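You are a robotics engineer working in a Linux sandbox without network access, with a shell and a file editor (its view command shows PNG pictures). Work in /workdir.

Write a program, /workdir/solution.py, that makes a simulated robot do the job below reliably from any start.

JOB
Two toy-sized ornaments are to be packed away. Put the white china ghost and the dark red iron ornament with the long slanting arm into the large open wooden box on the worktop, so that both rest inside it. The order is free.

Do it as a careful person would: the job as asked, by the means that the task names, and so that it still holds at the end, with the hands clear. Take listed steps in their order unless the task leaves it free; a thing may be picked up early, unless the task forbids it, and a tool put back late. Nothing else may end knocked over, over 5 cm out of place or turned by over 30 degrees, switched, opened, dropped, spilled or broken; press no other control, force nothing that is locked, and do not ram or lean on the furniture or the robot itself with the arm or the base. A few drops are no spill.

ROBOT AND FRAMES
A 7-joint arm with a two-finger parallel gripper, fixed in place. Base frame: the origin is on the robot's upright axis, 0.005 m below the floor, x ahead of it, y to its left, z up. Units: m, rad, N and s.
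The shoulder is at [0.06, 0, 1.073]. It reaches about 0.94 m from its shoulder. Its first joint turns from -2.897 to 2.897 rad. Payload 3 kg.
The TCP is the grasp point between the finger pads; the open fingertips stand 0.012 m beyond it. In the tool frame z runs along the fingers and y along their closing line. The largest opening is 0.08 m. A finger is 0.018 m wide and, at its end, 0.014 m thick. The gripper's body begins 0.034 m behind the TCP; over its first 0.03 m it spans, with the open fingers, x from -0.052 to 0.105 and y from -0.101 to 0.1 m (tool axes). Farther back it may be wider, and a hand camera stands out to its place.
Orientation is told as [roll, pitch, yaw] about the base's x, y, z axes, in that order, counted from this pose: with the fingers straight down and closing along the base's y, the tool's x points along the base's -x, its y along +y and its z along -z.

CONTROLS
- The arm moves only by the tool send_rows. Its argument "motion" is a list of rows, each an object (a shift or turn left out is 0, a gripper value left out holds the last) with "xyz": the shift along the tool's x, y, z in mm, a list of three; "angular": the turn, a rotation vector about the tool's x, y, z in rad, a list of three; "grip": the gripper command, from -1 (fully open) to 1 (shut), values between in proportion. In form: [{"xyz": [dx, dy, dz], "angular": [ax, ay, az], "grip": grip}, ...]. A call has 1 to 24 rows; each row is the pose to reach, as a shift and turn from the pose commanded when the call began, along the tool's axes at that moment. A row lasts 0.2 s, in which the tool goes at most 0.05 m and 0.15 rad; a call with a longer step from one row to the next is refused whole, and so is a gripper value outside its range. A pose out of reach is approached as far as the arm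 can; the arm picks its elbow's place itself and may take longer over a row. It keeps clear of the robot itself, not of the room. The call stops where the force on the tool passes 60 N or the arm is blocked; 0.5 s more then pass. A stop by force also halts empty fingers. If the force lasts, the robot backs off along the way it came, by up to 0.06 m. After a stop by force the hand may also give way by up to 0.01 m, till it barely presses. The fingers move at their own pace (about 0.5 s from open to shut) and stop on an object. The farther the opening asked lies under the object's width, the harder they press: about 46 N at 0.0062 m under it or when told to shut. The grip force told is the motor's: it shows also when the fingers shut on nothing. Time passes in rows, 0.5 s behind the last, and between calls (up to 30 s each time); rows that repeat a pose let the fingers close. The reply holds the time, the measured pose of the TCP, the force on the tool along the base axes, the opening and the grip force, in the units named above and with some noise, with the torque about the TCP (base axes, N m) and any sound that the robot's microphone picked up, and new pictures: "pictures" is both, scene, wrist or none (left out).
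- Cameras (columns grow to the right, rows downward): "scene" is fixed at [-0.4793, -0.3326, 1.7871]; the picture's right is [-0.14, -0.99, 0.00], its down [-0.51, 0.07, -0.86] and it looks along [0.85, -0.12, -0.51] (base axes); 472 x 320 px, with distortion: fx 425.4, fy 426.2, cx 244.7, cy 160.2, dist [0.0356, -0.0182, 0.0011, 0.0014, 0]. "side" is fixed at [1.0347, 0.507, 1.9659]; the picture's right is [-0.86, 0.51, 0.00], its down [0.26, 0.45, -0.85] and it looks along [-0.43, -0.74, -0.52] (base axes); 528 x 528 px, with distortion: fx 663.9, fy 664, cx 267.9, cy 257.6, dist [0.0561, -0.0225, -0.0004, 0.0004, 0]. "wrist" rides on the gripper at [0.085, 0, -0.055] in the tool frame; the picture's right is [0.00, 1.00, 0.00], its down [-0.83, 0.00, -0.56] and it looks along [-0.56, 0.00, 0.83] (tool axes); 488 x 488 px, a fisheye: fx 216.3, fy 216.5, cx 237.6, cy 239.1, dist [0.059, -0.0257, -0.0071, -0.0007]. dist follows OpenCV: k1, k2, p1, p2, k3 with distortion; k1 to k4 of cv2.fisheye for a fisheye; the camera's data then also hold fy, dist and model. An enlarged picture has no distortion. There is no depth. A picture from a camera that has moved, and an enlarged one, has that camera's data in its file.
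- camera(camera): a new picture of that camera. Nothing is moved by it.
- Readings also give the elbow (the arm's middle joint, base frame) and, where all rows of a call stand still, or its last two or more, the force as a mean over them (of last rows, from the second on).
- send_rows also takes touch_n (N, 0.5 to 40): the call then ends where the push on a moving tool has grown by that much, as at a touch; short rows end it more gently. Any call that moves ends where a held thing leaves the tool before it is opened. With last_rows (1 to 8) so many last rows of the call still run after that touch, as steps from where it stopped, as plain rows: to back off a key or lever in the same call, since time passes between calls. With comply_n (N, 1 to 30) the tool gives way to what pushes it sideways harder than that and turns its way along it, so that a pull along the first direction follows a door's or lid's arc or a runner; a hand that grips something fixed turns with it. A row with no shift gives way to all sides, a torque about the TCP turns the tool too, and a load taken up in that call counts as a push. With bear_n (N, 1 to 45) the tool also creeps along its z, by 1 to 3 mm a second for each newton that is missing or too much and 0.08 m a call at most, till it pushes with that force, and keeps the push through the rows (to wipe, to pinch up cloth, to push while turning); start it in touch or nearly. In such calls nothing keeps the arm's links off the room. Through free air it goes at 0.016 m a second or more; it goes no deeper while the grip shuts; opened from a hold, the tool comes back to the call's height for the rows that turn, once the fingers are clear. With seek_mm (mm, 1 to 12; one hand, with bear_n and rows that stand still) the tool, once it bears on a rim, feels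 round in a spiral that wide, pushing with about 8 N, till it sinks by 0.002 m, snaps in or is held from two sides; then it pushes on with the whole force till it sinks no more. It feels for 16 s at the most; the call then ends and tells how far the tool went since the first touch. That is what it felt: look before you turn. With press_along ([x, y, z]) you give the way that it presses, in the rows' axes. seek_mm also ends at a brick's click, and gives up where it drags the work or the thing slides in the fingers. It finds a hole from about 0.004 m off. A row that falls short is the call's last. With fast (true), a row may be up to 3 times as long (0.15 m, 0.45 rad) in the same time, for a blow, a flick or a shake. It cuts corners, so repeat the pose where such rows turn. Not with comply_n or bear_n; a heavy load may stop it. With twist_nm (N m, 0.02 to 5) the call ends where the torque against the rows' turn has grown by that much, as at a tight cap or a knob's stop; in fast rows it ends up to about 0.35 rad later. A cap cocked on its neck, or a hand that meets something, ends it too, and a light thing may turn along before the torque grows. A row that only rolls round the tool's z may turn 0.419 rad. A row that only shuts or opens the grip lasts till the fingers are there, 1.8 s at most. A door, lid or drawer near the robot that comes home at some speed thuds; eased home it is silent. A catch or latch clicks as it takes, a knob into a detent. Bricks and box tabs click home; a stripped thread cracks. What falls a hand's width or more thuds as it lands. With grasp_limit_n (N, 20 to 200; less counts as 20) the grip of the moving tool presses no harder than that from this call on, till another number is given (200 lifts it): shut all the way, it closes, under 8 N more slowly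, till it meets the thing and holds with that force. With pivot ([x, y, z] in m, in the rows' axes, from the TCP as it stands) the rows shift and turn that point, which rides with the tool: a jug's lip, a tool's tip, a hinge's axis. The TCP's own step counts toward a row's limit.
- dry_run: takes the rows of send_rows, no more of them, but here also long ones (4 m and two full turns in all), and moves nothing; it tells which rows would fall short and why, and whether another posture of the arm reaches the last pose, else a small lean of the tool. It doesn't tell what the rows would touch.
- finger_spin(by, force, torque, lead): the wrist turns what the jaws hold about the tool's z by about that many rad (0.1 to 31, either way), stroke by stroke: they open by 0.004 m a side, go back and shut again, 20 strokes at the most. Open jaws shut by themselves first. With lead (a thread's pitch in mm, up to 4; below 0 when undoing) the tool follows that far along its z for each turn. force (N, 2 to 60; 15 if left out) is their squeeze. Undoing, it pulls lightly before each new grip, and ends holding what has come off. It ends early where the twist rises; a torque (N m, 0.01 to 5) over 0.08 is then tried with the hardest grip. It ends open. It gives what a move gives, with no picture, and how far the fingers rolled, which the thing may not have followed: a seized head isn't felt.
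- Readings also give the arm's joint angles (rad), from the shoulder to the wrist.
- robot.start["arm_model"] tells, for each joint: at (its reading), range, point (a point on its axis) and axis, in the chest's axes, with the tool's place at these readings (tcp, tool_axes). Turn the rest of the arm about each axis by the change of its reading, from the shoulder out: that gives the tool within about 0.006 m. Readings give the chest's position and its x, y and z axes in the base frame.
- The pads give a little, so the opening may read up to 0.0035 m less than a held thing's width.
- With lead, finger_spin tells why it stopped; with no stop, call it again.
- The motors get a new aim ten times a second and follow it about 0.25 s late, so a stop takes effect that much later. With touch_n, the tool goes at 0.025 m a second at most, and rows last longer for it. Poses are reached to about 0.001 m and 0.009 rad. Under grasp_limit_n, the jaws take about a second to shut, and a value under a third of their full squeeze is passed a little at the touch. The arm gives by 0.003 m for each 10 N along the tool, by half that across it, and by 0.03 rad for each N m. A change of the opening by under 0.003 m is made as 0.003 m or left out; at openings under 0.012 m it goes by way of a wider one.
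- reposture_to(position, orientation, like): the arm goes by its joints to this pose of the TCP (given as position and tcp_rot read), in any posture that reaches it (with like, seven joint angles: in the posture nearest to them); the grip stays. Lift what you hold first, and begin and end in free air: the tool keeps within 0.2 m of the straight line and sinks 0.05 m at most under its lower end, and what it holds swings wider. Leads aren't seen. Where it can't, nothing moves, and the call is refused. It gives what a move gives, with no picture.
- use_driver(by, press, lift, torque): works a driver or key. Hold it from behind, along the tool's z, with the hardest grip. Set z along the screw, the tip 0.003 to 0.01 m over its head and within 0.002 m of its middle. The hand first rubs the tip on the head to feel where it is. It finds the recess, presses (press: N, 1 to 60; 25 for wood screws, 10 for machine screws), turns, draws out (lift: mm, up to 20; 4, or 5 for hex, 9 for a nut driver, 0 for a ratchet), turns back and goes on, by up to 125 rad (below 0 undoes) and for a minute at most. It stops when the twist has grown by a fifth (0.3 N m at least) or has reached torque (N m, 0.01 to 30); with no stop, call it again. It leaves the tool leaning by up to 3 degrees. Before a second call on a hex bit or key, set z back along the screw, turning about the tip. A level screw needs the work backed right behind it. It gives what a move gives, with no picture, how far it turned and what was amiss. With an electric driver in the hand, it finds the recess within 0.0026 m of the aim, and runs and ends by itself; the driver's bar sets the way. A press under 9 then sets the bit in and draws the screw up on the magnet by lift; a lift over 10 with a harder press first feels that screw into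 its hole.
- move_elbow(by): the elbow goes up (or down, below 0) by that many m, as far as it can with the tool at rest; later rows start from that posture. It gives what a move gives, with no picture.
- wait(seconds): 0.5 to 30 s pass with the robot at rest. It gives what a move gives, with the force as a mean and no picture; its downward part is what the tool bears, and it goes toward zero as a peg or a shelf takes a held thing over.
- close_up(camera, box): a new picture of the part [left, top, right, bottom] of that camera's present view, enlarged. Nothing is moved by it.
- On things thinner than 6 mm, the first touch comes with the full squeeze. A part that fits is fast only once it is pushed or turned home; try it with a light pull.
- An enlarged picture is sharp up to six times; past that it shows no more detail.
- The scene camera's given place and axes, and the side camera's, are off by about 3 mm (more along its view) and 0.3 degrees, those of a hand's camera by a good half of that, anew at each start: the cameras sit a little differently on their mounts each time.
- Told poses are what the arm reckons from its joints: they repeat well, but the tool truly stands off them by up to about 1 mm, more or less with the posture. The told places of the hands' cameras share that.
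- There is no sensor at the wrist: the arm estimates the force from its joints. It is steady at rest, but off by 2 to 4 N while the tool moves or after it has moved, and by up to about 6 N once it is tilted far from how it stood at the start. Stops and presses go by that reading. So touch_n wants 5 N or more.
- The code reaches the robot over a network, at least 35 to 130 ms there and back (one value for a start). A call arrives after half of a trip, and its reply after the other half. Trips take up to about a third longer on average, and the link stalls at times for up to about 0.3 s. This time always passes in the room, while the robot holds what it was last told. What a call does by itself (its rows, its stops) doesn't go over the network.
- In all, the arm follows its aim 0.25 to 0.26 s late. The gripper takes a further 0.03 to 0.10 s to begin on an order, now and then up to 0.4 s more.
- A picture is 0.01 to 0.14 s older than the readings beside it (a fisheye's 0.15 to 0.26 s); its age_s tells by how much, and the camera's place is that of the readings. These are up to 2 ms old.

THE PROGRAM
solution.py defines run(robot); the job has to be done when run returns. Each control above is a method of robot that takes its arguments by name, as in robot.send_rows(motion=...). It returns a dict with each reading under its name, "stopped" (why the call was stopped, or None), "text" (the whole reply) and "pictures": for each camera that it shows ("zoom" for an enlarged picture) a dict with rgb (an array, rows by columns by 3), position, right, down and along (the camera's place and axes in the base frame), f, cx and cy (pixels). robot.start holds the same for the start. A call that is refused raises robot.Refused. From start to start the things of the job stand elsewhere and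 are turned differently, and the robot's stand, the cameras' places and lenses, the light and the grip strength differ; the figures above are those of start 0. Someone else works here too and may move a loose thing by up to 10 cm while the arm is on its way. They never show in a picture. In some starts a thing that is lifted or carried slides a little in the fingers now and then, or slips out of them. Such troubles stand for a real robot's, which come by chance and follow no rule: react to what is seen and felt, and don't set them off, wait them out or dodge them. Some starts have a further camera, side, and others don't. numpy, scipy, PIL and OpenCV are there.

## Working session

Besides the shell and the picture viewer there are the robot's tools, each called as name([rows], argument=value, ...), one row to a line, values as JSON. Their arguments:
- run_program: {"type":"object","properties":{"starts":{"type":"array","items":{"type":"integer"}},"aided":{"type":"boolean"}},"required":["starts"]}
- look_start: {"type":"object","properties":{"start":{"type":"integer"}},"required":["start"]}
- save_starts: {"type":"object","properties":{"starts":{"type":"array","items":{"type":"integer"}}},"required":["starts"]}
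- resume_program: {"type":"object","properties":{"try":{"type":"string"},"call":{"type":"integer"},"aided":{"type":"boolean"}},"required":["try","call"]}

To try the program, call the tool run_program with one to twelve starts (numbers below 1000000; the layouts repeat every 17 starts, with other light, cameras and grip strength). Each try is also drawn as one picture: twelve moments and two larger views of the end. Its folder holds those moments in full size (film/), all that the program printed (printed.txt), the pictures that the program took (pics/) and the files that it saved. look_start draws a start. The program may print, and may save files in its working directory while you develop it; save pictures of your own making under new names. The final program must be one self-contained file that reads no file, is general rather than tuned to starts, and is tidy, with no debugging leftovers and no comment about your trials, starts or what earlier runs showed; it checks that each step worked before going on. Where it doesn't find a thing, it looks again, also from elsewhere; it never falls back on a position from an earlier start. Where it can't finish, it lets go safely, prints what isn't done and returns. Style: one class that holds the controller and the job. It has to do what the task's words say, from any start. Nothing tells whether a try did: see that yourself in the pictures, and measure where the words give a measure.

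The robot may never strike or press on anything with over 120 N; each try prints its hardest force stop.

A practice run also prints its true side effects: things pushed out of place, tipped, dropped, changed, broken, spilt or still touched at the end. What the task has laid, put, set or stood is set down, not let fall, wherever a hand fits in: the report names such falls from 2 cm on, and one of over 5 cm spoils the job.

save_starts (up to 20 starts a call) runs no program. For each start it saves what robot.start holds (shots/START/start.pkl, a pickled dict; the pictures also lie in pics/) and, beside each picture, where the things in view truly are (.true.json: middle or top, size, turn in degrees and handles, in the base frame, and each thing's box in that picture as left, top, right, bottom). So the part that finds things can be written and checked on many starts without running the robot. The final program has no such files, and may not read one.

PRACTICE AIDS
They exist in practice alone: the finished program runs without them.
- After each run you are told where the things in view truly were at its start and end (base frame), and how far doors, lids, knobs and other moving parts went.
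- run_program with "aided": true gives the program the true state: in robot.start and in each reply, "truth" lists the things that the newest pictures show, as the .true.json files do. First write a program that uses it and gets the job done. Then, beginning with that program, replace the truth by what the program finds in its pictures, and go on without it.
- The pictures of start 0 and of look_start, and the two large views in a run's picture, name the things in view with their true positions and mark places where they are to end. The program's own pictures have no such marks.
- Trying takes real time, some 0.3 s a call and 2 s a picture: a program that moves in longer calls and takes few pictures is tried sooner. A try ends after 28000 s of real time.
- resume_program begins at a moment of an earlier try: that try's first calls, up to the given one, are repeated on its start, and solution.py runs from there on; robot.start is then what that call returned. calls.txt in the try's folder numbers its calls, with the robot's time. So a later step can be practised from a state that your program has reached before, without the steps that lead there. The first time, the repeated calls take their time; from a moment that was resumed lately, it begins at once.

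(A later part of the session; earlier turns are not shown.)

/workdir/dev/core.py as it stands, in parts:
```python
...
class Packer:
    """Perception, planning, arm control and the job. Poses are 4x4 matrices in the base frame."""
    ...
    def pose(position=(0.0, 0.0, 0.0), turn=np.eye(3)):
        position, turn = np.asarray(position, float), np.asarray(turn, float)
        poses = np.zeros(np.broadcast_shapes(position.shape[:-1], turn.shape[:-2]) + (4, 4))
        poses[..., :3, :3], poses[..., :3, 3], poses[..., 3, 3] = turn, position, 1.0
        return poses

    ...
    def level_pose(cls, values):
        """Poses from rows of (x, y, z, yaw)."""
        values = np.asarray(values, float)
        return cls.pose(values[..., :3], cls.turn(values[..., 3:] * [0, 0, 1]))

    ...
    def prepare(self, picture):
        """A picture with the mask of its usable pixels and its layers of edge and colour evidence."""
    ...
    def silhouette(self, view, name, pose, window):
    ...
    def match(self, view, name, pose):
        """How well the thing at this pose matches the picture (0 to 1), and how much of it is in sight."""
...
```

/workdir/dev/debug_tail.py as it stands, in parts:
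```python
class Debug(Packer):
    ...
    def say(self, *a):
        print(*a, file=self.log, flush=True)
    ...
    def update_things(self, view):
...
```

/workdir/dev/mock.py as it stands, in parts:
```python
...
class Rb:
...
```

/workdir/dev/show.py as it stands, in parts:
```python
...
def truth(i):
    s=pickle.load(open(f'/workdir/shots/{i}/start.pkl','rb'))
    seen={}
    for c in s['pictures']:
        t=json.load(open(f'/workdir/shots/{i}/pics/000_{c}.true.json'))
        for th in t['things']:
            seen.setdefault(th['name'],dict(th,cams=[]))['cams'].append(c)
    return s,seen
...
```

View /workdir/runs/007_start4/film.png

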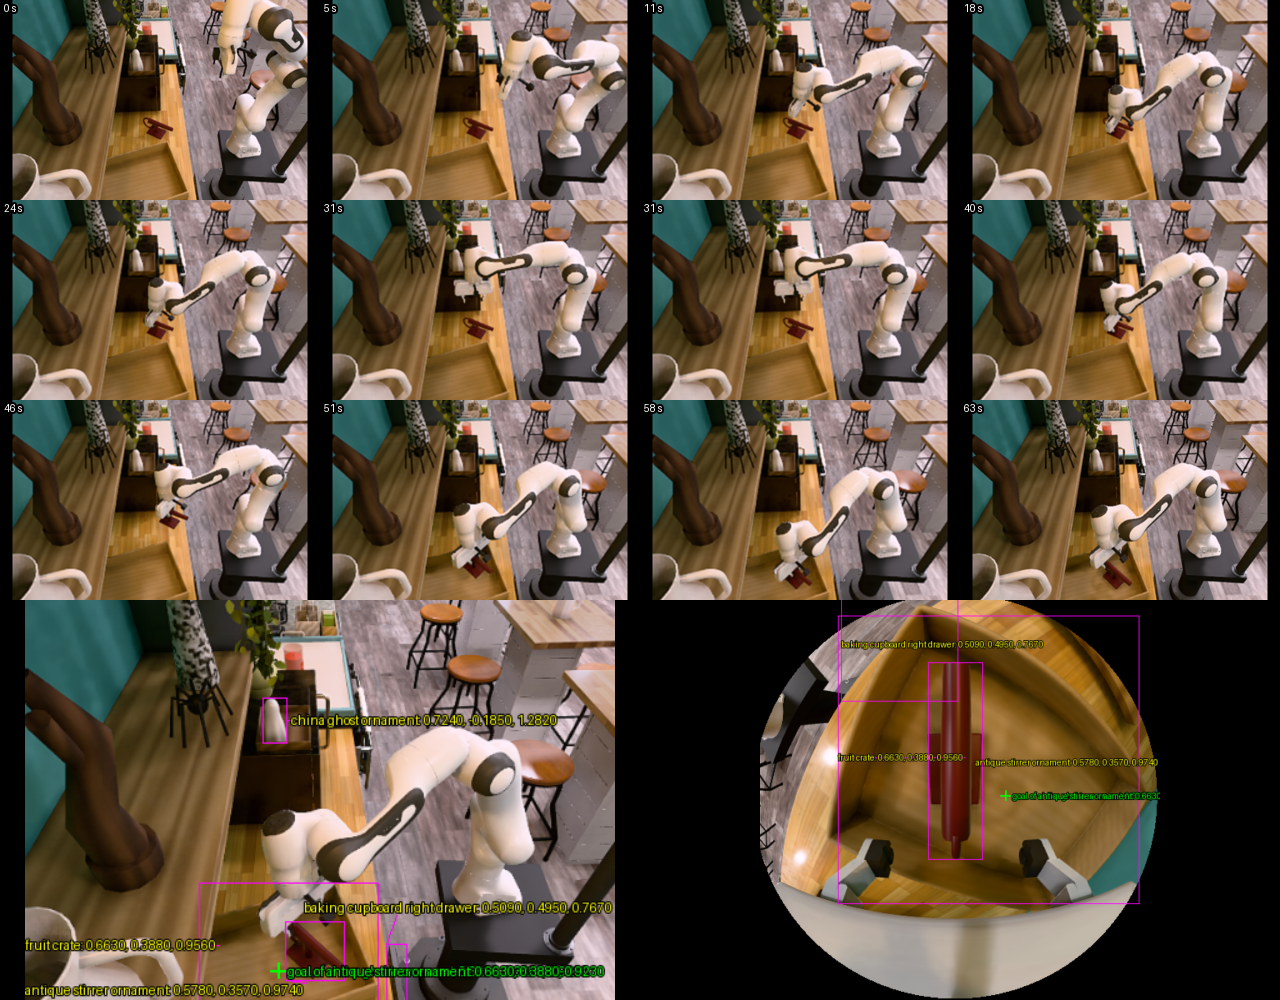

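```bash
cd /workdir; sed -n 420,760p dev/core.py
```

```text
            first += len(part)
        return mask

    def surroundings(self, view, name, pose):
        """The picture's window round a thing, and which of its pixels nothing else hides."""
        eye, corners = view["position"], self.corners(name, pose)
        distance = np.linalg.norm(self.middle(name, pose) - eye)
        pixels, border = self.project(view, corners), 6 + 0.025 * view["f"] / distance
        size = view["usable"].shape[::-1]
        left, top = np.clip(pixels.min(0) - border, 0, np.subtract(size, 4)).astype(int)
        right, bottom = np.clip(pixels.max(0) + border, (left + 4, top + 4), size).astype(int)
        window = slice(top, bottom), slice(left, right)
        rays = view["rays"][window][::2, ::2]
        to_ground = max(eye[2] - corners[:, 2].min() - 0.004, 0.01) / np.maximum(-rays[..., 2], 1e-6)
        ends = eye + rays * np.minimum(distance - 0.015, to_ground)[..., None]
        covered = self.hidden(eye, ends, self.screens(name), 0.0).astype(np.uint8)
        covered = cv2.resize(cv2.dilate(covered, np.ones((2, 2), np.uint8)), (right - left, bottom - top))
        return window, view["usable"][window] & (covered == 0)

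    def match(self, view, name, pose):
        """How well the thing at this pose matches the picture (0 to 1), and how much of it is in sight."""
        window, clear = self.surroundings(view, name, pose)
        mask = self.silhouette(view, name, pose, window)
        reach = 3 + int(0.008 * view["f"] / np.linalg.norm(self.middle(name, pose) - view["position"]))
        near = cv2.dilate(mask, np.ones((2 * reach + 1,) * 2, np.uint8)) > 0
        shown, expected = clear & near & (view[name][window] > 0), clear & (mask > 0)
        in_sight = self.in_sight(view, self.carry(pose, self.shapes[name]["spheres"][:, :3]), self.screens(name))
        return (shown & expected).sum() / max((shown | expected).sum(), 60), in_sight.mean()

    def fit_thing(self, views, name, pose, steps, halvings, axes=np.eye(3)):
        """Refine a pose by shifts along these axes and turns about them; a step of zero holds that freedom."""
        evidence = []
        for view in views:
            window, clear = self.surroundings(view, name, pose)
            area = np.sum((self.middle(name, pose) - view["position"]) ** 2)
            evidence.append((view, window, area * clear * view[name][window]))
        middle = self.middle(name, pose)

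        def moved(values):
            return self.pose(middle + axes @ values[:3], self.turn(axes @ values[3:])) @ self.pose(-middle) @ pose

        def score(trials):
            return np.array([sum(np.vdot(layer, self.silhouette(view, name, moved(values), window))
                                 for view, window, layer in evidence) for values in trials])

        return moved(self.climb(score, np.zeros(6), steps, halvings)[0])

    def fit_resting(self, views, name, pose, step, halvings):
        """Refine the place and heading of a thing that rests on the surface under it."""
        drop = self.support_height(self.middle(name, pose)[None])[0] - self.corners(name, pose)[:, 2].min()
        spin = 0 if self.shapes[name]["round"] and pose[2, 2] > 0.9 else 12 * step
        return self.fit_thing(views, name, self.pose((0, 0, drop)) @ pose, (step, step, 0, 0, 0, spin), halvings)

    def search(self, view, name):
        """The best resting pose of the thing anywhere on the worktop, the microwave or in the box."""
        shape = self.shapes[name]
        places = self.carry(self.kitchen, self.grid(np.arange(-0.15, 0.46, 0.012), np.arange(-0.56, 1.2, 0.012), 0))
        places[:, 2] = self.support_height(places)
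        middles = places + (0, 0, 0.04)
        rays = self.unit(middles - view["position"])
        across = self.unit(np.cross(rays, (0.01, 0, 1)))
        angles = np.linspace(0, 2 * np.pi, 12, endpoint=False)[:, None, None]
        halo = middles + shape["radius"] * (np.cos(angles) * across + np.sin(angles) * np.cross(rays, across))
        colour = np.maximum(view[name], 0).astype(np.float32)
        around = self.sample(colour, self.project(view, halo)).mean(0)
        promise = self.sample(cv2.GaussianBlur(colour, (0, 0), 4), self.project(view, middles)) - around
        promise -= self.hidden(view["position"], middles + (0, 0, 0.03), self.screens(name))
        keep = np.argsort(-promise)[:250]
        keep = keep[promise[keep] > 0.1]
        if not len(keep):
            return None, 0.0
        fits = []
        for rest in shape["rests"]:
            index, yaw = self.grid(keep, np.radians(np.arange(0, 360, 12))).T
            index = index.astype(int)
            poses = self.level_pose(np.c_[places[index], yaw]) @ rest
            scores = self.sample(colour, self.project(view, self.carry(poses, shape["spheres"][:, :3]))).mean(-1)
            scores -= around[index]
            for _ in range(3):
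                best = np.argmax(scores)
                pose = self.fit_resting([view], name, poses[best], 0.008, 2)
                quality, in_sight = self.match(view, name, pose)
                fits.append((pose, quality * min(1.0, in_sight / self.ENOUGH_IN_SIGHT)))
                close = np.linalg.norm(places[index] - places[index[best]], axis=1) < 0.04
                scores[close & (shape["round"] | (np.cos(yaw - yaw[best]) > 0.7))] = -np.inf
        return max(fits, key=lambda fit: fit[1])

    # ------------------------------------------------------------------ the arm's model

    def build_arm(self, model, chest):
        """Joint axes and link offsets with every joint at zero."""
        axes, points = self.unit(np.array(model["axis"])), np.array(model["point"] + [model["tcp"]]) + chest
        tool = np.array(model["tool_axes"]).T
        for joint, angle in enumerate(model["at"]):
            back = self.turn(-angle * axes[joint])
            points[joint + 1:] = points[joint] + (points[joint + 1:] - points[joint]) @ back.T
            axes[joint + 1:], tool = axes[joint + 1:] @ back.T, back @ tool
        self.axes, self.offsets, self.tool_turn = axes, np.diff(points, axis=0, prepend=0), tool
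        self.limits = np.array(model["range"]).T + [[0.1], [-0.1]]
        self.limits[:, 3] = 0.6, 2.8

    def frames(self, joints):
        """Poses of the seven links and of the tool."""
        turns = self.turn(joints[..., None] * self.axes)
        links = self.pose(self.offsets, np.concatenate(
            [turns, np.broadcast_to(self.tool_turn, turns.shape[:-3] + (1, 3, 3))], -3))
        for link in range(1, 8):
            links[..., link, :, :] = links[..., link - 1, :, :] @ links[..., link, :, :]
        return links

    def solve(self, goals, joints, rounds):
        """Joint angles for tool poses by least joint motion, as the arm itself moves; and which are reached."""
        joints = np.array(joints, float)
        for left in range(rounds, -1, -1):
            frames = self.frames(joints)
            tool = frames[:, 7]
            twist = Rotation.from_matrix(goals[:, :3, :3] @ tool[:, :3, :3].swapaxes(1, 2)).as_rotvec()
            error = np.c_[goals[:, :3, 3] - tool[:, :3, 3], 0.3 * twist]
            if not left:
                return joints, np.linalg.norm(error, axis=1) < 0.002
            axes = np.einsum("nlij,lj->nli", frames[:, :7, :3, :3], self.axes)
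            effect = np.concatenate([np.cross(axes, tool[:, None, :3, 3] - frames[:, :7, :3, 3]), 0.3 * axes], -1)
            step = (effect @ np.linalg.solve(effect.swapaxes(1, 2) @ effect + 2e-4 * np.eye(6), error[..., None]))[..., 0]
            step /= np.maximum(1, np.abs(step).max(1, keepdims=True) / 0.4)
            joints = np.clip(joints + step, *self.limits)

    def joints(self):
        return np.array(self.state["joint angles"])

    def hand(self, opening=MAX_OPENING):
        """Spheres (x, y, z, radius) round the fingers, the gripper, its camera and the wrist, in the tool frame."""
        gap = opening / 2
        return np.r_[self.grid(0, (-gap - 0.008, gap + 0.008), (0.003, -0.009), 0.0095),
                     self.grid(0, (-gap - 0.015, gap + 0.015), -0.024, 0.013),
                     self.grid(0, np.linspace(-0.082, 0.082, 7), -0.055, 0.022),
                     self.grid(0, np.linspace(-0.072, 0.072, 5), -0.084, 0.034),
                     self.grid(0, 0, (-0.125, -0.165, -0.205, -0.245), 0.05),
                     [(0, 0.08, -0.115, 0.022), (0, -0.06, -0.118, 0.034), (0.085, 0, -0.058, 0.024),
                      (0.055, 0, -0.082, 0.016), (-0.03, 0, -0.063, 0.028)]]

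    def loaded_hand(self, name, hold, opening):
        """The hand's spheres together with those of a thing held at this pose in the tool frame."""
        spheres = self.shapes[name]["spheres"]
        return np.r_[self.hand(opening), np.c_[self.carry(hold, spheres[:, :3]), spheres[:, 3]]]

    def gap_to_thing(self, centres, radii, name, pose):
        spheres = self.shapes[name]["spheres"]
        others = self.carry(pose, spheres[:, :3])
        squares = (centres ** 2).sum(-1)[..., None] - 2 * centres @ others.T + (others ** 2).sum(-1)
        return ((np.sqrt(np.maximum(squares, 0)) - spheres[:, 3]).min(-1) - radii).min(-1)

    def clearance(self, centres, radii, ignore=None):
        """The least distance of each set of spheres from the room, the stand, the box and the ornaments."""
        gaps = np.full(centres.shape[:-1], 1.0, np.float32)
        solids = [(self.kitchen, self.furniture() + list(self.KEEP_OUT)), (np.eye(4), self.STAND),
                  (self.box, self.hollow(self.BOX, self.BOX_WALL))]
        for frame, blocks in solids:
            local = np.moveaxis((centres - frame[:3, 3]) @ frame[:3, :3], -1, 0).astype(np.float32, order="C")
            for block in blocks:
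                x, y, z = (np.maximum(block[2 * i] - local[i], local[i] - block[2 * i + 1]) for i in range(3))
                outside = np.sqrt(np.maximum(x, 0) ** 2 + np.maximum(y, 0) ** 2 + np.maximum(z, 0) ** 2)
                gaps = np.minimum(gaps, outside + np.minimum(np.maximum(np.maximum(x, y), z), 0))
        least = (gaps - radii).min(-1)
        for name, pose in self.things.items():
            if pose is not None and name not in (ignore, self.held):
                least = np.minimum(least, self.gap_to_thing(centres, radii, name, pose))
        return least

    def hand_clearance(self, tools, spheres, ignore=None):
        return self.clearance(self.carry(tools, spheres[:, :3]), spheres[:, 3], ignore)

    def link_clearance(self, frames):
        centres = np.concatenate([self.carry(frames[..., link, :, :], np.array(spheres)[:, :3])
                                  for link, spheres in self.LINKS.items()], -2)
        return self.clearance(centres, np.concatenate(list(self.LINKS.values()))[:, 3]) - 0.005

    @classmethod
    def risk(cls, clearance):
        """The cost of coming this near to something."""
        return 8 * np.maximum(0, 1 - clearance / cls.ROOMY) ** 2 + np.where(
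            clearance < cls.TOO_TIGHT, cls.UNFIT * (1 + 100 * (cls.TOO_TIGHT - clearance)), 0)

    # ------------------------------------------------------------------ planning

    def strain(self, lines, joints):
        """The cost for the arm of following lines of tool poses from these joint angles, and where it ends."""
        course, reached = [joints], True
        for step in range(lines.shape[1]):
            joints, there = self.solve(lines[:, step], joints, 4)
            course.append(joints)
            reached = reached & there
        course = np.stack(course, 1)
        slack = np.minimum(course - self.limits[0], self.limits[1] - course).min(1)
        cost = 3 * (np.maximum(0, 1 - slack / 0.35) ** 2).sum(1) + self.UNFIT * ~reached
        cost += 2 * np.maximum(0, np.abs(course[:, -1] - course[:, 0]).max(1) - 0.6)
        return cost + self.risk(self.link_clearance(self.frames(course)).min(1)), joints

    def postures(self, lines, near):
        """For each line of tool poses: the cost of the best posture to follow it in, and its first joint angles."""
        wrists = lines[:, 0, :3, 3] - 0.2 * lines[:, 0, :3, 2] - self.offsets[0]
        seeds = [np.tile(near, (len(lines), 1))]
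        for swing, roll in itertools.product((-0.7, 0.0, 0.7), (0.6, -2.2)):
            seeds.append(np.tile([swing, -0.1, -swing, 1.8, 0.0, 1.3, roll], (len(lines), 1)))
            seeds[-1][:, 0] += np.arctan2(wrists[:, 1], wrists[:, 0])
        repeated = np.tile(lines, (len(seeds), 1, 1, 1))
        joints, reached = self.solve(repeated[:, 0], np.concatenate(seeds), 18)
        costs = np.full(len(joints), 10.0 * self.UNFIT)
        if reached.any():
            costs[reached] = self.strain(repeated[reached], joints[reached])[0]
        costs += 0.5 * np.linalg.norm((joints - near) * (1, 1, 1, 1, 0.7, 0.7, 0.5), axis=1)
        best = costs.reshape(len(seeds), -1).argmin(0) * len(lines) + np.arange(len(lines))
        return costs[best], joints[best]

    def grasp_line(self, grasps):
        """Tool poses of the approach to a grasp and of the lift after it."""
        approach = [grasps @ self.pose((0, 0, -back)) for back in np.linspace(self.STANDOFF, 0, 4)]
        return np.stack(approach + [self.pose((0, 0, self.LIFT)) @ grasps], -3)

    def grasp_risk(self, name, grasps, width):
        lines = self.grasp_line(grasps)
        lifted = self.pose((0, 0, self.LIFT)) @ self.things[name]
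        load = self.hand_clearance(lifted, self.shapes[name]["spheres"], name)
        going = self.hand_clearance(lines[:, :4], self.hand(), name).min(1)
        leaving = self.hand_clearance(lines[:, 4], self.hand(width), name)
        return self.risk(np.minimum(going, leaving)) + self.UNFIT * (load < -0.02)

    def grasp_choices(self, name):
        """Grasps of the thing as it lies, as (cost, tool pose, width, joint angles), best first."""
        pose, shape = self.things[name], self.shapes[name]
        lean, bearing = np.radians(self.grid((3, 12, 21, 30, 39, 48, 57, 66, 75), np.arange(0, 360, 15))).T
        ways = np.c_[np.sin(lean) * np.cos(bearing), np.sin(lean) * np.sin(bearing), -np.cos(lean)]
        grasps, costs, widths = [], [], []
        for (middle, axis, width, cost), side in itertools.product(shape["handles"], (1, -1)):
            closing = side * self.unit(np.cross(ways, pose[:3, :3] @ axis))
            tools = self.pose(self.carry(pose, [middle])[0], np.stack([np.cross(closing, ways), closing, ways], -1))
            hand = self.hand()
            fits = self.gap_to_thing(self.carry(self.grasp_line(tools)[:, :4], hand[:, :3]), hand[:, 3], name, pose)
            jaws = self.hand(width + 0.012)[:6]
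            shuts = self.gap_to_thing(self.carry(tools, jaws[:, :3]), jaws[:, 3], name, pose)
            lever = np.linalg.norm((self.carry(pose, [middle])[0] - self.middle(name, pose))[:2])
            grasps.append(tools)
            widths.append(np.full(len(tools), width))
            costs.append(cost + 40 * lever + 1.5 * lean ** 2 + 2 * closing[:, 2] ** 2
                         + self.grasp_risk(name, tools, width) + self.UNFIT * ((fits.min(1) < 0.003) | (shuts < 0)))
        grasps, costs, widths = np.concatenate(grasps), np.concatenate(costs), np.concatenate(widths)
        keep = np.argsort(costs)[:240]
        keep = keep[costs[keep] < self.UNFIT]
        if not len(keep):
            return []
        strain, joints = self.postures(self.grasp_line(grasps[keep]), self.joints())
        choices = zip(costs[keep] + strain, grasps[keep], widths[keep], joints)
        return sorted((choice for choice in choices if choice[0] < self.UNFIT), key=lambda choice: choice[0])

    def set_down_line(self, tools):
        """Tool poses from above the box down to a set-down, and of the retreat after it."""
        down = [self.pose((0, 0, height)) @ tools for height in np.linspace(self.HOVER, 0, 4)]
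        return np.stack(down + [tools @ self.pose((0, 0, -back * self.STANDOFF)) for back in (0.5, 1.0)], -3)

    def set_down_risk(self, name, hold, tools):
        lines, spheres = self.set_down_line(tools), self.shapes[name]["spheres"]
        x, y, _ = np.moveaxis(np.abs(self.carry(np.linalg.inv(self.box) @ tools @ hold, spheres[:, :3])), -1, 0)
        room = (np.minimum(self.BOX[1] - x, self.BOX[3] - y) - self.BOX_WALL - spheres[:, 3]).min(-1)
        for other, pose in self.things.items():
            if other != name and pose is not None:
                centres = self.carry(lines[:, 1:4] @ hold, spheres[:, :3])
                room = np.minimum(room, self.gap_to_thing(centres, spheres[:, 3], other, pose).min(1))
        costs = self.risk(room)
        fit = costs < self.UNFIT
        costs[fit] += self.risk(self.hand_clearance(lines[fit], self.hand(), name).min(1, initial=1.0))
        return costs

    def plan_set_down(self, name, hold, attitude, near):
        """The best set-down in the box of a thing held like this, as (cost, tool pose, joint angles)."""
        places = self.grid(np.linspace(-0.15, 0.15, 11), np.linspace(-0.09, 0.09, 7), self.BOX_WALL,
                           np.radians(np.arange(0, 360, 15)))
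        rest = self.pose((0, 0, 0), self.box[:3, :3].T @ attitude)
        rest[:3, 3] = (*-self.middle(name, rest)[:2], -self.corners(name, rest)[:, 2].min())
        tools = self.box @ self.level_pose(places) @ rest @ np.linalg.inv(hold)
        costs = self.set_down_risk(name, hold, tools)
        if not any(self.inside(other) for other in self.things if other != name):
            costs += 25 * np.maximum(0, 0.11 - np.abs(places[:, 0]))
        reach = np.linalg.norm(tools[:, :3, 3] - 0.2 * tools[:, :3, 2] - self.offsets[0], axis=1)
        order = np.argsort(costs + 20 * np.maximum(0, np.abs(reach - 0.52) - 0.1))
        keep = np.concatenate([order[places[order, 3] == yaw][:4] for yaw in np.unique(places[:, 3])])
        keep = keep[costs[keep] < self.UNFIT]
        if not len(keep):
            return self.UNFIT, None, None
        strain, joints = self.postures(self.set_down_line(tools[keep]), near)
        best = np.argmin(costs[keep] + strain)
        return costs[keep][best] + strain[best], tools[keep][best], joints[best]

    def plan_grasp(self, name):
        """The best grasp from which the thing can also be set down in the box."""
        pose, tried, best = self.things[name], [], (self.UNFIT, None, None, None)
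        for cost, grasp, width, joints in self.grasp_choices(name):
            if len(tried) >= 10 or (len(tried) >= 4 and best[0] < tried[0][0] + 4):
                break
            hold = np.linalg.inv(grasp) @ pose
            key = np.r_[grasp[2, :3], 10 * (grasp[:3, 3] - pose[:3, 3])]
            if all(np.linalg.norm(key - other) > 0.12 for _, other in tried):
                tried.append((cost, key))
                cost += self.plan_set_down(name, hold, pose[:3, :3], joints)[0]
                best = min(best, (cost, grasp, width, joints), key=lambda choice: choice[0])
        if best[1] is None:
            raise RuntimeError(f"no clear grasp of the {name}")
        return best[1:]

    def plan_route(self, goal):
        """Joint angles to pass on a clear way to the goal; a held thing stays level and over the worktop."""
        start = self.joints()
        spheres = self.loaded_hand(self.held, self.hold, self.state["width"]) if self.held else self.hand()
        shares = np.linspace(0, 1, 11)[1:, None]
        up = self.tool()[2, :3]

        def cost(vias):
            stops = np.concatenate([np.tile(start, (len(vias), 1, 1)), vias, np.tile(goal, (len(vias), 1, 1))], 1)
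            legs = np.diff(stops, axis=1)
            frames = self.frames((stops[:, :-1, None] + legs[:, :, None] * shares).reshape(len(vias), -1, 7))
            tools = frames[:, :, 7]
            gaps = np.minimum(self.hand_clearance(tools, spheres), self.link_clearance(frames))
            gone = np.linalg.norm(tools[..., :3, 3] - self.tool()[:3, 3], axis=-1)
            gaps += np.maximum(0, self.TOO_TIGHT + 0.002 - present) * (gone < 0.06)
            total = 3 * np.minimum(self.risk(gaps - 0.01), 12).mean(1) + self.risk(gaps.min(1))
            total += 0.5 * np.linalg.norm(legs, axis=2).sum(1)
            total += 3 * np.linalg.norm(np.diff(tools[..., :3, 3], axis=1), axis=2).sum(1)
            if self.held:
                inward = self.carry(np.linalg.inv(self.kitchen), self.middle(self.held, tools @ self.hold))[..., 0]
                total += 30 * np.maximum(0, self.WORKTOP[0] + 0.08 - inward).mean(1)
                total += 15 * (1 - tools[..., 2, :3] @ up).max(1)
            return total

        here = self.frames(start)
        present = min(self.hand_clearance(here[7], spheres), self.link_clearance(here))
        vias = np.linspace(start, goal, 4)[1:3]
        best = cost(vias[None])[0]
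        for spread in (0.05, 0.1, 0.04, 0.02, 0.2, 0.1, 0.05, 0.3, 0.1, 0.05):
            if spread == 0.2 and best < 15:
                break
            seeds = vias + self.random.normal(0, 2 * spread, (50, 1, 7))
            poses = np.tile(self.frames(vias)[:, 7], (50, 1, 1, 1))
            poses[..., :3, 3] += self.random.normal(0, 0.7 * spread, (50, 1, 3))
```

```bash
cd /workdir; sed -n 760,1050p dev/core.py; cat dev/debug_tail.py; cat dev/build.sh; cat dev/mock.py; cat dev/show.py
```

```text
            poses[..., :3, 3] += self.random.normal(0, 0.7 * spread, (50, 1, 3))
            poses[..., :3, 3] += self.random.normal(0, 0.7 * spread, (50, 2, 3))
            if self.held:
                poses[..., :3, :3] = self.turn(np.cross(poses[..., :3, :3] @ up, (0, 0, 1))) @ poses[..., :3, :3]
            else:
                poses[..., :3, :3] = self.turn(self.random.normal(0, 1.5 * spread, (50, 2, 3))) @ poses[..., :3, :3]
            trials = self.solve(poses.reshape(-1, 4, 4), seeds.reshape(-1, 7), 6)[0].reshape(-1, 2, 7)
            costs = cost(trials)
            if costs.min() < best:
                vias, best = trials[np.argmin(costs)], costs.min()
        if best >= self.UNFIT:
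            raise RuntimeError("no clear way for the arm")
        return [*vias, goal]

    def plan_look(self, target, distance):
        """Joint angles from which the hand's camera sees this point, from a side it was not yet seen from."""
        pitch, yaw, scale = self.grid((-0.5, -0.25, 0, 0.25, 0.5), np.radians(np.arange(0, 360, 20)),
                                      (0.75, 1.0, 1.25)).T
        turns = self.turn(np.outer(yaw, (0, 0, 1))) @ self.turn(np.outer(pitch, (0, 1, 0))) @ self.FINGERS_DOWN
        rays = turns @ self.SIGHT_LINE
        eyes = target - distance * scale[:, None] * rays
        tools = self.pose(eyes - turns @ self.CAMERA, turns)
        patch = target + self.grid((-0.04, 0.04), (-0.04, 0.04), 0)
        costs = self.risk(self.hand_clearance(tools, self.hand()) - 0.02) + 3 * np.abs(scale - 1) + pitch ** 2
        costs += 10 * self.hidden(eyes[:, None], patch, self.screens()[:2]).mean(1)
        for earlier, eye in self.looked[-8:]:
            if np.linalg.norm(earlier - target) < 0.1:
                costs += 4 * np.exp(-np.sum((eyes - eye) ** 2, axis=1) / (0.5 * distance) ** 2)
        keep = np.argsort(costs)[:90]
        strain, joints = self.postures(tools[keep, None], self.joints())
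        best = np.argmin(costs[keep] + strain)
        if costs[keep][best] + strain[best] >= self.UNFIT:
            raise RuntimeError("no clear place to look from")
        self.looked.append((target, eyes[keep][best]))
        return joints[best]

    # ------------------------------------------------------------------ moving

    def command(self, control, **arguments):
        """Call a control of the robot, keep its readings and notice when a held thing is gone."""
        try:
            self.state = control(**arguments)
        except self.robot.Refused as refusal:
            raise RuntimeError(f"the robot refused a move: {refusal}") from refusal
        if self.held and self.state["width"] < self.EMPTY:
            name, self.held = self.held, None
            self.things[name] = None
            raise RuntimeError(f"the {name} slipped out of the fingers")
        if self.held:
            self.things[self.held] = self.tool() @ self.hold
        return self.state["stopped"]

    def travel(self, goal):
        """Go to these joint angles, in legs short enough to keep to the planned way."""
        if np.abs(goal - self.joints()).max() < 0.02:
            return
        for stop in self.plan_route(goal):
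            legs = int(np.abs(stop - self.joints()).max() / 0.7) + 1
            for joints in np.linspace(self.joints(), stop, legs + 1)[1:]:
                tool = self.frames(joints)[7]
                angles = Rotation.from_matrix(tool[:3, :3] @ self.FINGERS_DOWN).as_euler("xyz")
                stopped = self.command(self.robot.reposture_to, position=tool[:3, 3].tolist(),
                                       orientation=angles.tolist(), like=joints.tolist())
                if stopped:
                    raise RuntimeError(f"the arm was stopped on its way: {stopped}")

    def slide(self, goal, speed, **options):
        """Move the tool straight to a pose at about this speed; tells why it stopped early, if it did."""
        change = np.linalg.inv(self.tool()) @ goal
        shift, twist = change[:3, 3], Rotation.from_matrix(change[:3, :3]).as_rotvec()
        duration = max(np.linalg.norm(shift) / speed, np.linalg.norm(twist) / 0.4)
        shares = np.linspace(0, 1, int(np.clip(np.ceil(duration / self.ROW_TIME), 1, 24)) + 1)[1:]
        if "touch_n" not in options:
            shares = (shares + shares ** 2 * (3 - 2 * shares)) / 2
        rows = [{"xyz": (1000 * share * shift).tolist(), "angular": (share * twist).tolist()} for share in shares]
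        return self.command(self.robot.send_rows, motion=rows, **options)

    def grip(self, *openings):
        rows = [{"grip": float(np.clip(1 - 2 * opening / self.MAX_OPENING, -1, 1))} for opening in openings]
        self.command(self.robot.send_rows, motion=rows)

    # ------------------------------------------------------------------ looking

    def fixed_views(self):
        return [self.prepare(self.robot.camera(camera=name)["pictures"][name])
                for name in self.robot.start["pictures"] if name != "wrist"]

    def hand_view(self):
        self.command(self.robot.wait, seconds=0.5)
        return self.prepare(self.robot.camera(camera="wrist")["pictures"]["wrist"])

    def find_room(self):
        """Find the kitchen and the box in the first pictures and refine both from a nearer view."""
        views = [self.prepare(picture) for picture in self.robot.start["pictures"].values()]
        self.kitchen, support = self.fit_kitchen(views, self.guess_kitchen(views))
        if support < self.GOOD_EDGES:
            raise RuntimeError("the worktop was not found")
        self.box, support = self.fit_box(views, self.guess_box(views))
        for view in views:
            if "rays" in view:
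                self.update_things(view)
        self.travel(self.plan_look(self.carry(self.kitchen, [(0.1, 0.2, 0.08)])[0], 0.45))
        view = self.hand_view()
        self.kitchen = self.fit_kitchen(views + [view] * 2, [self.kitchen])[0]
        self.box[2, 3] = self.kitchen[2, 3]
        self.update_box(view)
        self.update_things(view)

    def update_box(self, view):
        """Follow the box in a hand view; where it is not seen in its place, search with all cameras."""
        rim = self.carry(self.box, self.grid((-0.21, 0, 0.21), (-0.15, 0, 0.15), self.BOX[5]))
        if self.in_sight(view, rim, [(self.kitchen, self.furniture())]).sum() < 6:
            return
        pose, support = self.fit_box([view], [self.box])
        if support < self.GOOD_EDGES or self.shift(pose, self.box) > 0.012:
            views = [view] + self.fixed_views()
            pose, support = self.fit_box(views, [self.box] + self.guess_box(views))
        if support >= self.GOOD_EDGES:
            self.box = pose

    def update_things(self, view):
        """Refine the pose of each thing in view; one that is not where it was is searched for."""
        for name, pose in self.things.items():
            if name == self.held:
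                continue
            if pose is not None:
                if self.match(view, name, pose)[1] < self.ENOUGH_IN_SIGHT:
                    continue
                pose = self.fit_resting([view], name, pose, 0.004, 4)
                quality = self.match(view, name, pose)[0]
            if pose is None or quality < self.SURE_MATCH:
                found, better = self.search(view, name)
                if pose is None or better > quality + 0.03:
                    pose, quality = found, better
                    if quality >= self.FAIR_MATCH:
                        pose = self.fit_resting([view], name, pose, 0.002, 3)
            self.things[name] = pose if quality >= self.FAIR_MATCH else None

    def update_hold(self, view):
        """See how the held thing sits in the fingers now."""
        name, tool = self.held, self.tool()
        pose = self.fit_thing([view], name, tool @ self.hold, (0.004, 0, 0.004, 0, 0.08, 0), 3, tool[:3, :3])
        if self.match(view, name, pose)[0] >= self.FAIR_MATCH:
            self.things[name], self.hold = pose, np.linalg.inv(tool) @ pose

    def look(self):
        view = self.hand_view()
        if self.held:
            self.update_hold(view)
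        self.update_box(view)
        self.update_things(view)

    def find(self, name):
        """Look at one place after another until the thing is seen."""
        places = self.carry(self.kitchen, [(0.05, 0.2, 0.05), (0.11, -0.12, 0.36), (0.3, 0.15, 0.05),
                                           (-0.09, -0.25, 0.05), (0.15, 0.75, 0.05)])
        places = [places[0], self.box[:3, 3] + (0, 0, 0.1), *places[1:]]
        if name == "ghost" and not self.lifted[name]:
            places.insert(0, places.pop(2))
        for place in places * 2:
            if self.things[name] is not None:
                return
            try:
                self.travel(self.plan_look(place, 0.35))
            except RuntimeError as trouble:
                print(trouble)
                continue
            self.look()
        if self.things[name] is None:
            raise RuntimeError(f"the {name} was not found")

    # ------------------------------------------------------------------ the job

    @staticmethod
    def shift(first, second):
        """How far two poses are apart, a turn counting at 0.1 m from the axis."""
        turn = Rotation.from_matrix(first[:3, :3] @ second[:3, :3].T).magnitude()
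        return np.linalg.norm(first[:3, 3] - second[:3, 3]) + 0.1 * turn

    def inside(self, name):
        """Whether the thing was last seen resting on the box's floor, all of it within the walls."""
        if self.things[name] is None or name == self.held:
            return False
        x, y, z = self.carry(np.linalg.inv(self.box), self.corners(name, self.things[name])).T
        return np.abs(x).max() < self.BOX[1] and np.abs(y).max() < self.BOX[3] and z.min() < self.BOX_WALL + 0.01

    def seen_grasp(self, name, hold):
        """Look, and give the tool pose that takes the thing this way where it is now."""
        self.look()
        if self.things[name] is None:
            raise RuntimeError(f"the {name} is no longer where it was")
        return self.things[name] @ np.linalg.inv(hold)

    def pick(self, name):
        planned, width, joints = self.plan_grasp(name)
        hold = np.linalg.inv(planned) @ self.things[name]
        self.travel(joints)
        grasp = self.seen_grasp(name, hold)
        line = self.grasp_line(grasp[None])
        cost = self.grasp_risk(name, grasp[None], width) + self.strain(line, self.joints()[None])[0]
        if self.shift(grasp, planned) > 0.025 or cost[0] >= self.UNFIT:
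            raise RuntimeError(f"the {name} needs another grasp")
        self.slide(line[0, 1], 0.06)
        if self.slide(grasp, 0.025, touch_n=10):
            raise RuntimeError(f"the hand touched something on its way to the {name}")
        if self.shift(self.seen_grasp(name, hold), grasp) > 0.015:
            raise RuntimeError(f"the {name} is not between the fingers")
        self.grip(width + 0.016, width + 0.008, width, 0.0, 0.0)
        if abs(self.state["width"] - width) > 0.012 or self.state["grasp_force"] < 15:
            raise RuntimeError(f"the fingers did not close on the {name} as they should")
        self.held, self.hold, self.attitude = name, hold, self.things[name][:3, :3]
        self.lifted[name] = True
        if self.slide(self.pose((0, 0, self.LIFT)) @ self.tool(), 0.05):
            raise RuntimeError(f"the {name} could not be lifted")

    def put(self, name):
        for _ in range(4):
            cost, tool, joints = self.plan_set_down(name, self.hold, self.attitude, self.joints())
            if cost >= self.UNFIT:
                raise RuntimeError(f"no clear place for the {name} in the box")
            place = np.linalg.inv(self.box) @ tool @ self.hold
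            self.travel(joints)
            self.look()
            aim = self.box @ place @ np.linalg.inv(self.hold)
            line = self.set_down_line(aim[None])
            cost = self.set_down_risk(name, self.hold, aim[None]) + self.strain(line, self.joints()[None])[0]
            if self.shift(aim, tool) < 0.04 and cost[0] < self.UNFIT:
                break
        else:
            raise RuntimeError(f"no steady place for the {name} in the box")
        self.slide(line[0, 0], 0.06)
        if not self.slide(self.pose((0, 0, 0.025)) @ aim, 0.06):
            self.slide(self.pose((0, 0, -0.015)) @ aim, 0.01, touch_n=5)
        if self.tool()[2, 3] > aim[2, 3] + 0.04:
            self.slide(line[0, 0], 0.06)
            raise RuntimeError(f"the {name} met something above the box's floor")
        self.release()

    def release(self):
        """Open the fingers gently and draw them straight back."""
        self.held, width = None, self.state["width"]
        self.grip(width + 0.004, width + 0.012, self.MAX_OPENING)
        self.slide(self.tool() @ self.pose((0, 0, -self.STANDOFF)), 0.06)

    def free_hand(self):
        """After a setback: open the empty hand, and draw it back where it is near something and has room."""
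        if self.state["width"] < self.MAX_OPENING - 0.005:
            self.grip(self.MAX_OPENING)
        tool = self.tool()
        ways = np.array([tool, tool @ self.pose((0, 0, -0.08)), self.pose((0, 0, 0.06)) @ tool])
        gaps = np.minimum(self.hand_clearance(ways, self.hand()), self.ROOMY)
        costs = self.strain(ways[:, None], np.tile(self.joints(), (3, 1)))[0] + self.risk(gaps)
        if gaps[0] < 0.02 and np.argmin(costs) > 0:
            self.slide(ways[np.argmin(costs)], 0.05)

    def confirm(self):
        """Look into the box with the hand well clear; whether both things rest in it."""
        self.travel(self.plan_look(self.box[:3, 3] + (0, 0, 0.1), 0.32))
        self.look()
        return all(map(self.inside, self.things))

    def work(self):
        """Do the next step of the job; whether the job is done."""
        name = self.held or next((name for name in self.things if not self.inside(name)), None)
        if name is None:
            return self.confirm()
        if not self.held:
            self.find(name)
            if self.inside(name):
                return False
            self.pick(name)
        self.put(name)
        self.look()
        return False

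    def run(self):
        self.find_room()
        for _ in range(self.MAX_STEPS):
            try:
                if self.work():
                    print("Both ornaments rest in the box.")
                    return
            except RuntimeError as trouble:
                print(f"{trouble}; trying again")
                if not self.held:
                    self.free_hand()
        print("Not done:", ", ".join(name for name in self.things if not self.inside(name)))


def run(robot):
    Packer(robot).run()


class Debug(Packer):
    def __init__(self, robot):
        self.log = open("log.txt", "w"); self.rec = []; self.truth = None; self.n = 0
        Packer.__init__(self, robot)
    def say(self, *a):
        print(*a, file=self.log, flush=True)
    def command(self, control, **a):
        self.n += 1
        try:
            return Packer.command(self, control, **a)
        except RuntimeError as e:
            self.say("   !!", e); raise
        finally:
            s = self.state
            extra = [l for l in s["text"].split("\n") if not l.startswith(("time", "position", "tcp_rot", "force", "wrist_t", "width", "grasp_f", "joint", "elbow", "chest"))]
            dq = np.abs(np.array(a["like"]) - s["joint angles"]).max().round(3) if "like" in a else ""
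            self.say(f"{s['time']:.1f}", getattr(control, "__name__", "?")[:9], len(a.get("motion", "")) or "", a.get("touch_n", ""), np.round(s["position"], 3).tolist(), "F", s["force"], "w", s["width"], s["grasp_force"], dq, s["stopped"] or "", *extra)
    def hand_view(self):
        self.command(self.robot.wait, seconds=0.5)
        r = self.robot.camera(camera="wrist"); self.truth = r.get("truth")
        self.view = self.prepare(r["pictures"]["wrist"])
        self.rec.append(dict(pic=r["pictures"]["wrist"], state={k: v for k, v in self.state.items() if k not in ("pictures", "truth")}, truth=self.truth,
                             before=dict(self.things), box0=self.box, held=self.held, hold0=self.hold))
        return self.view
    def update_things(self, view):
        Packer.update_things(self, view)
        if not self.rec or view is not self.view: return
        self.rec[-1].update(things=dict(self.things), box=self.box.copy(), kitchen=self.kitchen, hold=self.hold)
        out = []
        for key, name in (("antique", "iron"), ("china", "ghost"), ("fruit", None)):
            p = self.things[name] if name else self.box
            t = [t for t in self.truth or [] if t["name"].startswith(key)]
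            o = f"{name or 'box'}"
            if p is None: o += " None"
            else:
                if name: o += " q%.2f v%.1f" % self.match(view, name, p)
                if t:
                    c = self.carry(p, [{"iron": (0.0085, 0, 0.054), "ghost": (0, 0, 0.065), None: (0, 0, 0.045)}[name]])[0]
                    o += f" e{np.round((c - t[0]['centre']) * 1000).astype(int).tolist()} tilt {np.degrees(np.arccos(min(1,p[2, 2]))):.0f}/{t[0].get('tilt')}"
            out.append(o)
        self.say(f"  LOOK {len(self.rec) - 1}:", " | ".join(out))
    def pick(self, name):
        self.say("PICK", name); Packer.pick(self, name)
    def put(self, name):
        self.say("PUT", name); Packer.put(self, name)


def run(robot):
    import pickle
    p = Debug(robot)
    try:
        p.run()
    finally:
        pickle.dump((robot.start, p.rec), open("rec.pkl", "wb"))
cd /workdir/dev; if [ "$1" = clean ]; then cp core.py ../solution.py; else cat core.py debug_tail.py > ../solution.py; fi; python3 -m py_compile ../solution.py; rm -rf ../__pycache__
"""kinematic mock: truth-based perception, to test the planner"""
import sys,time
from fitroom import *
from core import Packer
from scipy.spatial.transform import Rotation as Ro
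np.set_printoptions(precision=3,suppress=True,linewidth=200)
def tpose(t,P):
    if t['name'].startswith('antique'):
        return P.level_pose([*t['centre'][:2],t['foot_top_z'][0],np.radians(t['yaw']-90)])@P.pose((-0.0085,0,0))
    return P.level_pose([*t['centre'][:2],t['foot_top_z'][0],np.radians(t['yaw'])])
class Rb:
    class Refused(Exception): pass
    def __init__(s,start): s.start=start; s.q=np.array(start['joint angles']); s.w=0.08; s.n=0; s.minc=(1,''); s.tag=''; s.tilt=0
    def reply(s,st=None):
        T=s.P.frames(s.q)[7]; s.n+=1
        return {'position':T[:3,3],'tcp_rot':Ro.from_matrix(T[:3,:3]@s.P.FINGERS_DOWN).as_euler('xyz'),'joint angles':s.q.copy(),'width':s.w,'grasp_force':46,'stopped':st}
    def check(s,qs,kind):
        P=s.P; f=P.frames(np.array(qs)); sp=P.loaded_hand(P.held,P.hold,s.w) if P.held and kind=='travel' else P.hand(s.w)
        c=np.minimum(P.hand_clearance(f[:,7],sp,None if kind=='travel' else P.cur),P.link_clearance(f)).min()
        s.minc=min(s.minc,(round(float(c),3),kind+' '+s.tag))
        if P.held: s.tilt=max(s.tilt,np.degrees(np.arccos(np.clip(((f[:,7]@P.hold)[:,2,:3]@P.attitude[2]).min(),-1,1))))
    def reposture_to(s,position,orientation,like):
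        s.check(np.linspace(s.q,like,20),'travel'); s.q=np.array(like); return s.reply()
    def wait(s,seconds): return s.reply()
    def send_rows(s,motion,**o):
        P=s.P; T=P.frames(s.q)[7]; qs=[]; st=None
        for r in motion:
            if 'grip' in r:
                s.w=(1-r['grip'])*0.04
                if s.w<0.06 and P.things.get(P.cur) is not None: s.w=max(s.w,{'iron':0.026,'ghost':0.042}[P.cur])
            G=T@P.pose(np.array(r.get('xyz',[0,0,0]))/1000,P.turn(r.get('angular',[0,0,0])))
            if P.held and 'touch_n' in o and P.corners(P.held,G@P.hold)[:,2].min()<P.box[2,3]+0.009: st='touch';break
            q,ok=P.solve(G[None],s.q[None],5); s.q=q[0]; qs.append(s.q)
            if not ok[0]: print('   SHORT')
        if qs: s.check(qs,'slide')
        return s.reply(st)
class M(Packer):
    cur=None
    def find_room(s): s.travel(s.plan_look(s.carry(s.kitchen,[(0.1,0.2,0.08)])[0],0.45))
    def look(s): pass
    def pick(s,n): s.cur=n; s.robot.tag='pick '+n; Packer.pick(s,n)
    def put(s,n): s.robot.tag='put '+n; Packer.put(s,n)
    def plan_grasp(s,n):
        g,w,j=Packer.plan_grasp(s,n); K=s.kitchen[:3,:3].T@g[:3,:3]
        s.note+=f" {n}: lean {np.degrees(np.arccos(-g[2,2])):.0f} roll {np.degrees(np.arcsin(g[2,1])):.0f} camz {g[2,0]:.1f} h {(np.linalg.inv(s.things[n])@g)[:3,3]} risk {s.grasp_risk(n,g[None],w)[0]:.1f};"
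        return g,w,j
def setup(i):
    s,t=truth(i); r=Rb(s); P=M(r); r.P=P; P.note=''
    views=[P.prepare(p) for p in s['pictures'].values()]
    P.kitchen=P.fit_kitchen(views,P.guess_kitchen(views))[0]; P.kitchen[2,3]=t['fruit crate']['foot_top_z'][0]
    P.box=tpose(t['fruit crate'],P); P.things={'iron':tpose(t['antique stirrer ornament'],P),'ghost':tpose(t['china ghost ornament'],P)}
    return r,P
if __name__=='__main__':
    for i in map(int,sys.argv[1:]):
        r,P=setup(i); t0=time.time(); P.run()
        print(i,f'{time.time()-t0:.0f}s calls {r.n} min {r.minc} tilt {r.tilt:.0f}',P.note,flush=True)
import pickle,json,numpy as np,cv2,sys
def truth(i):
    s=pickle.load(open(f'/workdir/shots/{i}/start.pkl','rb'))
    seen={}
    for c in s['pictures']:
        t=json.load(open(f'/workdir/shots/{i}/pics/000_{c}.true.json'))
        for th in t['things']:
            seen.setdefault(th['name'],dict(th,cams=[]))['cams'].append(c)
    return s,seen
if __name__=='__main__':
  for i in range(17):
    s,seen=truth(i)
    print(i)
    for n,t in sorted(seen.items()): print('  ',n,{k:v for k,v in t.items() if k not in('name','box')})
  for g in range(0,17,3):
    rows=[]
    for i in range(g,min(17,g+3)):
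        s,_=truth(i)
        ims=[]
        for c in ['scene','side','wrist']:
            im=s['pictures'][c]['rgb']
            im=cv2.resize(im,(int(im.shape[1]*480/im.shape[0]),480),interpolation=cv2.INTER_CUBIC)
            ims.append(im)
        r=np.hstack(ims).copy()
        cv2.putText(r,str(i),(5,30),0,1,(255,255,0),2)
        rows.append(r)
    cv2.imwrite(f'viz/g{g}.png',np.vstack(rows)[...,::-1])
```

```bash
cd /workdir; export OMP_NUM_THREADS=1 OPENBLAS_NUM_THREADS=1; cat > dev/t2.py <<'EOF'
from mock import *
i=4
s,t=truth(i)
import pickle
start,rec=pickle.load(open('/workdir/runs/007_start4/rec.pkl','rb'))
r=Rb(start);P=Packer(r)
P.kitchen=rec[0]['kitchen'];P.box=rec[0]['box']
v=P.prepare(start['pictures']['wrist'])
print(rec[0]['before'])
print(rec[0]['truth'])
g=rec[0]['before']['ghost']
print(P.match(v,'ghost',g), np.linalg.inv(P.kitchen)@g)
im=v['rgb'].copy()
w=(slice(0,488),slice(0,488))
m=P.silhouette(v,'ghost',g,w)
cs,_=cv2.findContours(m,cv2.RETR_LIST,cv2.CHAIN_APPROX_NONE); cv2.drawContours(im,cs,-1,(0,255,0),1)
e=np.repeat(((v['ghost']+1)*127).astype(np.uint8)[...,None],3,-1)
cv2.imwrite('/workdir/viz/a.png',np.hstack([im,e])[...,::-1])
EOF
cd dev; python3 t2.py
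```

```text
{'iron': array([[-0.904, -0.429,  0.   ,  0.599],
       [ 0.429, -0.904,  0.   ,  0.05 ],
       [ 0.   ,  0.   ,  1.   ,  0.909],
       [ 0.   ,  0.   ,  0.   ,  1.   ]]), 'ghost': array([[ 0.143,  0.115, -0.983,  0.952],
       [ 0.17 , -0.981, -0.09 , -0.604],
       [-0.975, -0.154, -0.16 ,  0.947],
       [ 0.   ,  0.   ,  0.   ,  1.   ]])}
[{'name': 'china ghost ornament', 'centre': [0.724, -0.185, 1.282], 'size': [0.072, 0.072, 0.13], 'yaw': -5.0, 'tilt': 0, 'foot_top_z': [1.217, 1.347]}, {'name': 'fruit crate', 'centre': [0.663, 0.388, 0.956], 'size': [0.42, 0.3, 0.09], 'yaw': 22.0, 'tilt': 0, 'foot_top_z': [0.911, 1.001]}, {'name': 'antique stirrer ornament', 'centre': [0.591, 0.054, 0.965], 'size': [0.07, 0.207, 0.108], 'yaw': -116.0, 'tilt': 0, 'foot_top_z': [0.911, 1.02]}, {'name': 'iron spider ornament', 'centre': [0.815, 0.114, 1.501], 'size': [0.124, 0.171, 0.093], 'yaw': 6.0, 'tilt': 0, 'foot_top_z': [1.455, 1.548]}, {'name': 'little wooden tray', 'centre': [0.7, -0.23, 1.226], 'size': [0.2, 0.16, 0.03], 'yaw': -84.0, 'tilt': 0, 'foot_top_z': [1.211, 1.241]}]
(np.float64(0.0), np.float64(0.0)) [[ 0.16   0.013 -0.987  0.313]
 [ 0.155 -0.988  0.012 -0.517]
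 [-0.975 -0.154 -0.16   0.037]
 [ 0.     0.     0.     1.   ]]
```

View /workdir/viz/a.png

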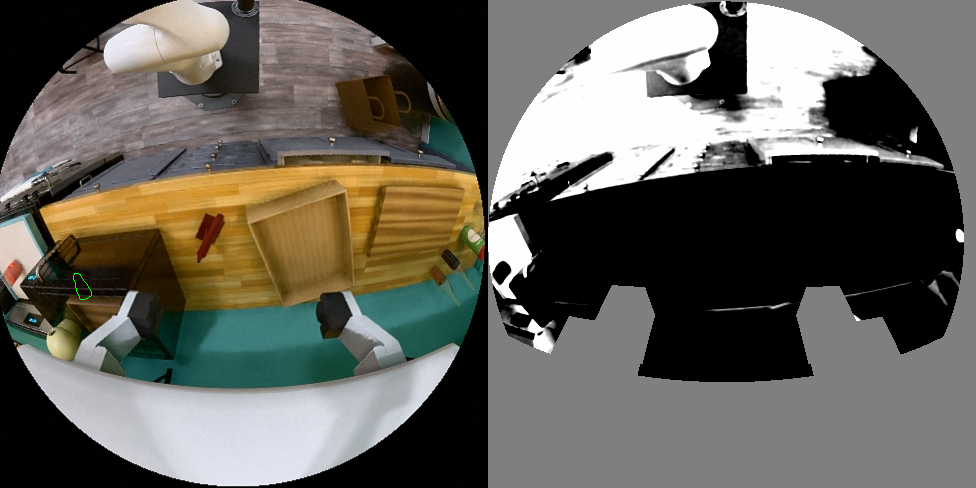

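```bash
cd /workdir; python3 - <<'EOF'
s=open('dev/debug_tail.py').read()
s=s.replace('''        Packer.update_things(self, view)
        if not self.rec or view is not self.view: return
''','''        if USE_TRUTH and (not self.rec or view is not self.view): return
        Packer.update_things(self, view)
        if not self.rec or view is not self.view: return
''')
s=s.replace('''        self.say(f"  LOOK {len(self.rec) - 1}:", " | ".join(out))
''','''        self.say(f"  LOOK {len(self.rec) - 1}:", " | ".join(out))
        if USE_TRUTH:
            for key, name in (("antique", "iron"), ("china", "ghost")):
                t = [t for t in self.truth or [] if t["name"].startswith(key)]
                if name == self.held: continue
                if t and t[0]["tilt"] < 4:
                    t = t[0]
                    self.things[name] = self.level_pose([*t["centre"][:2], t["foot_top_z"][0], np.radians(t["yaw"] - 90)]) @ self.pose((-0.0085 * (name == "iron"), 0, 0))
                elif not t: self.things[name] = self.rec[-1]["before"][name]
''')
s=s.replace("class Debug(Packer):","USE_TRUTH = True\n\n\nclass Debug(Packer):")
open('dev/debug_tail.py','w').write(s)
EOF
bash dev/build.sh
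```

```text
(no output)
```

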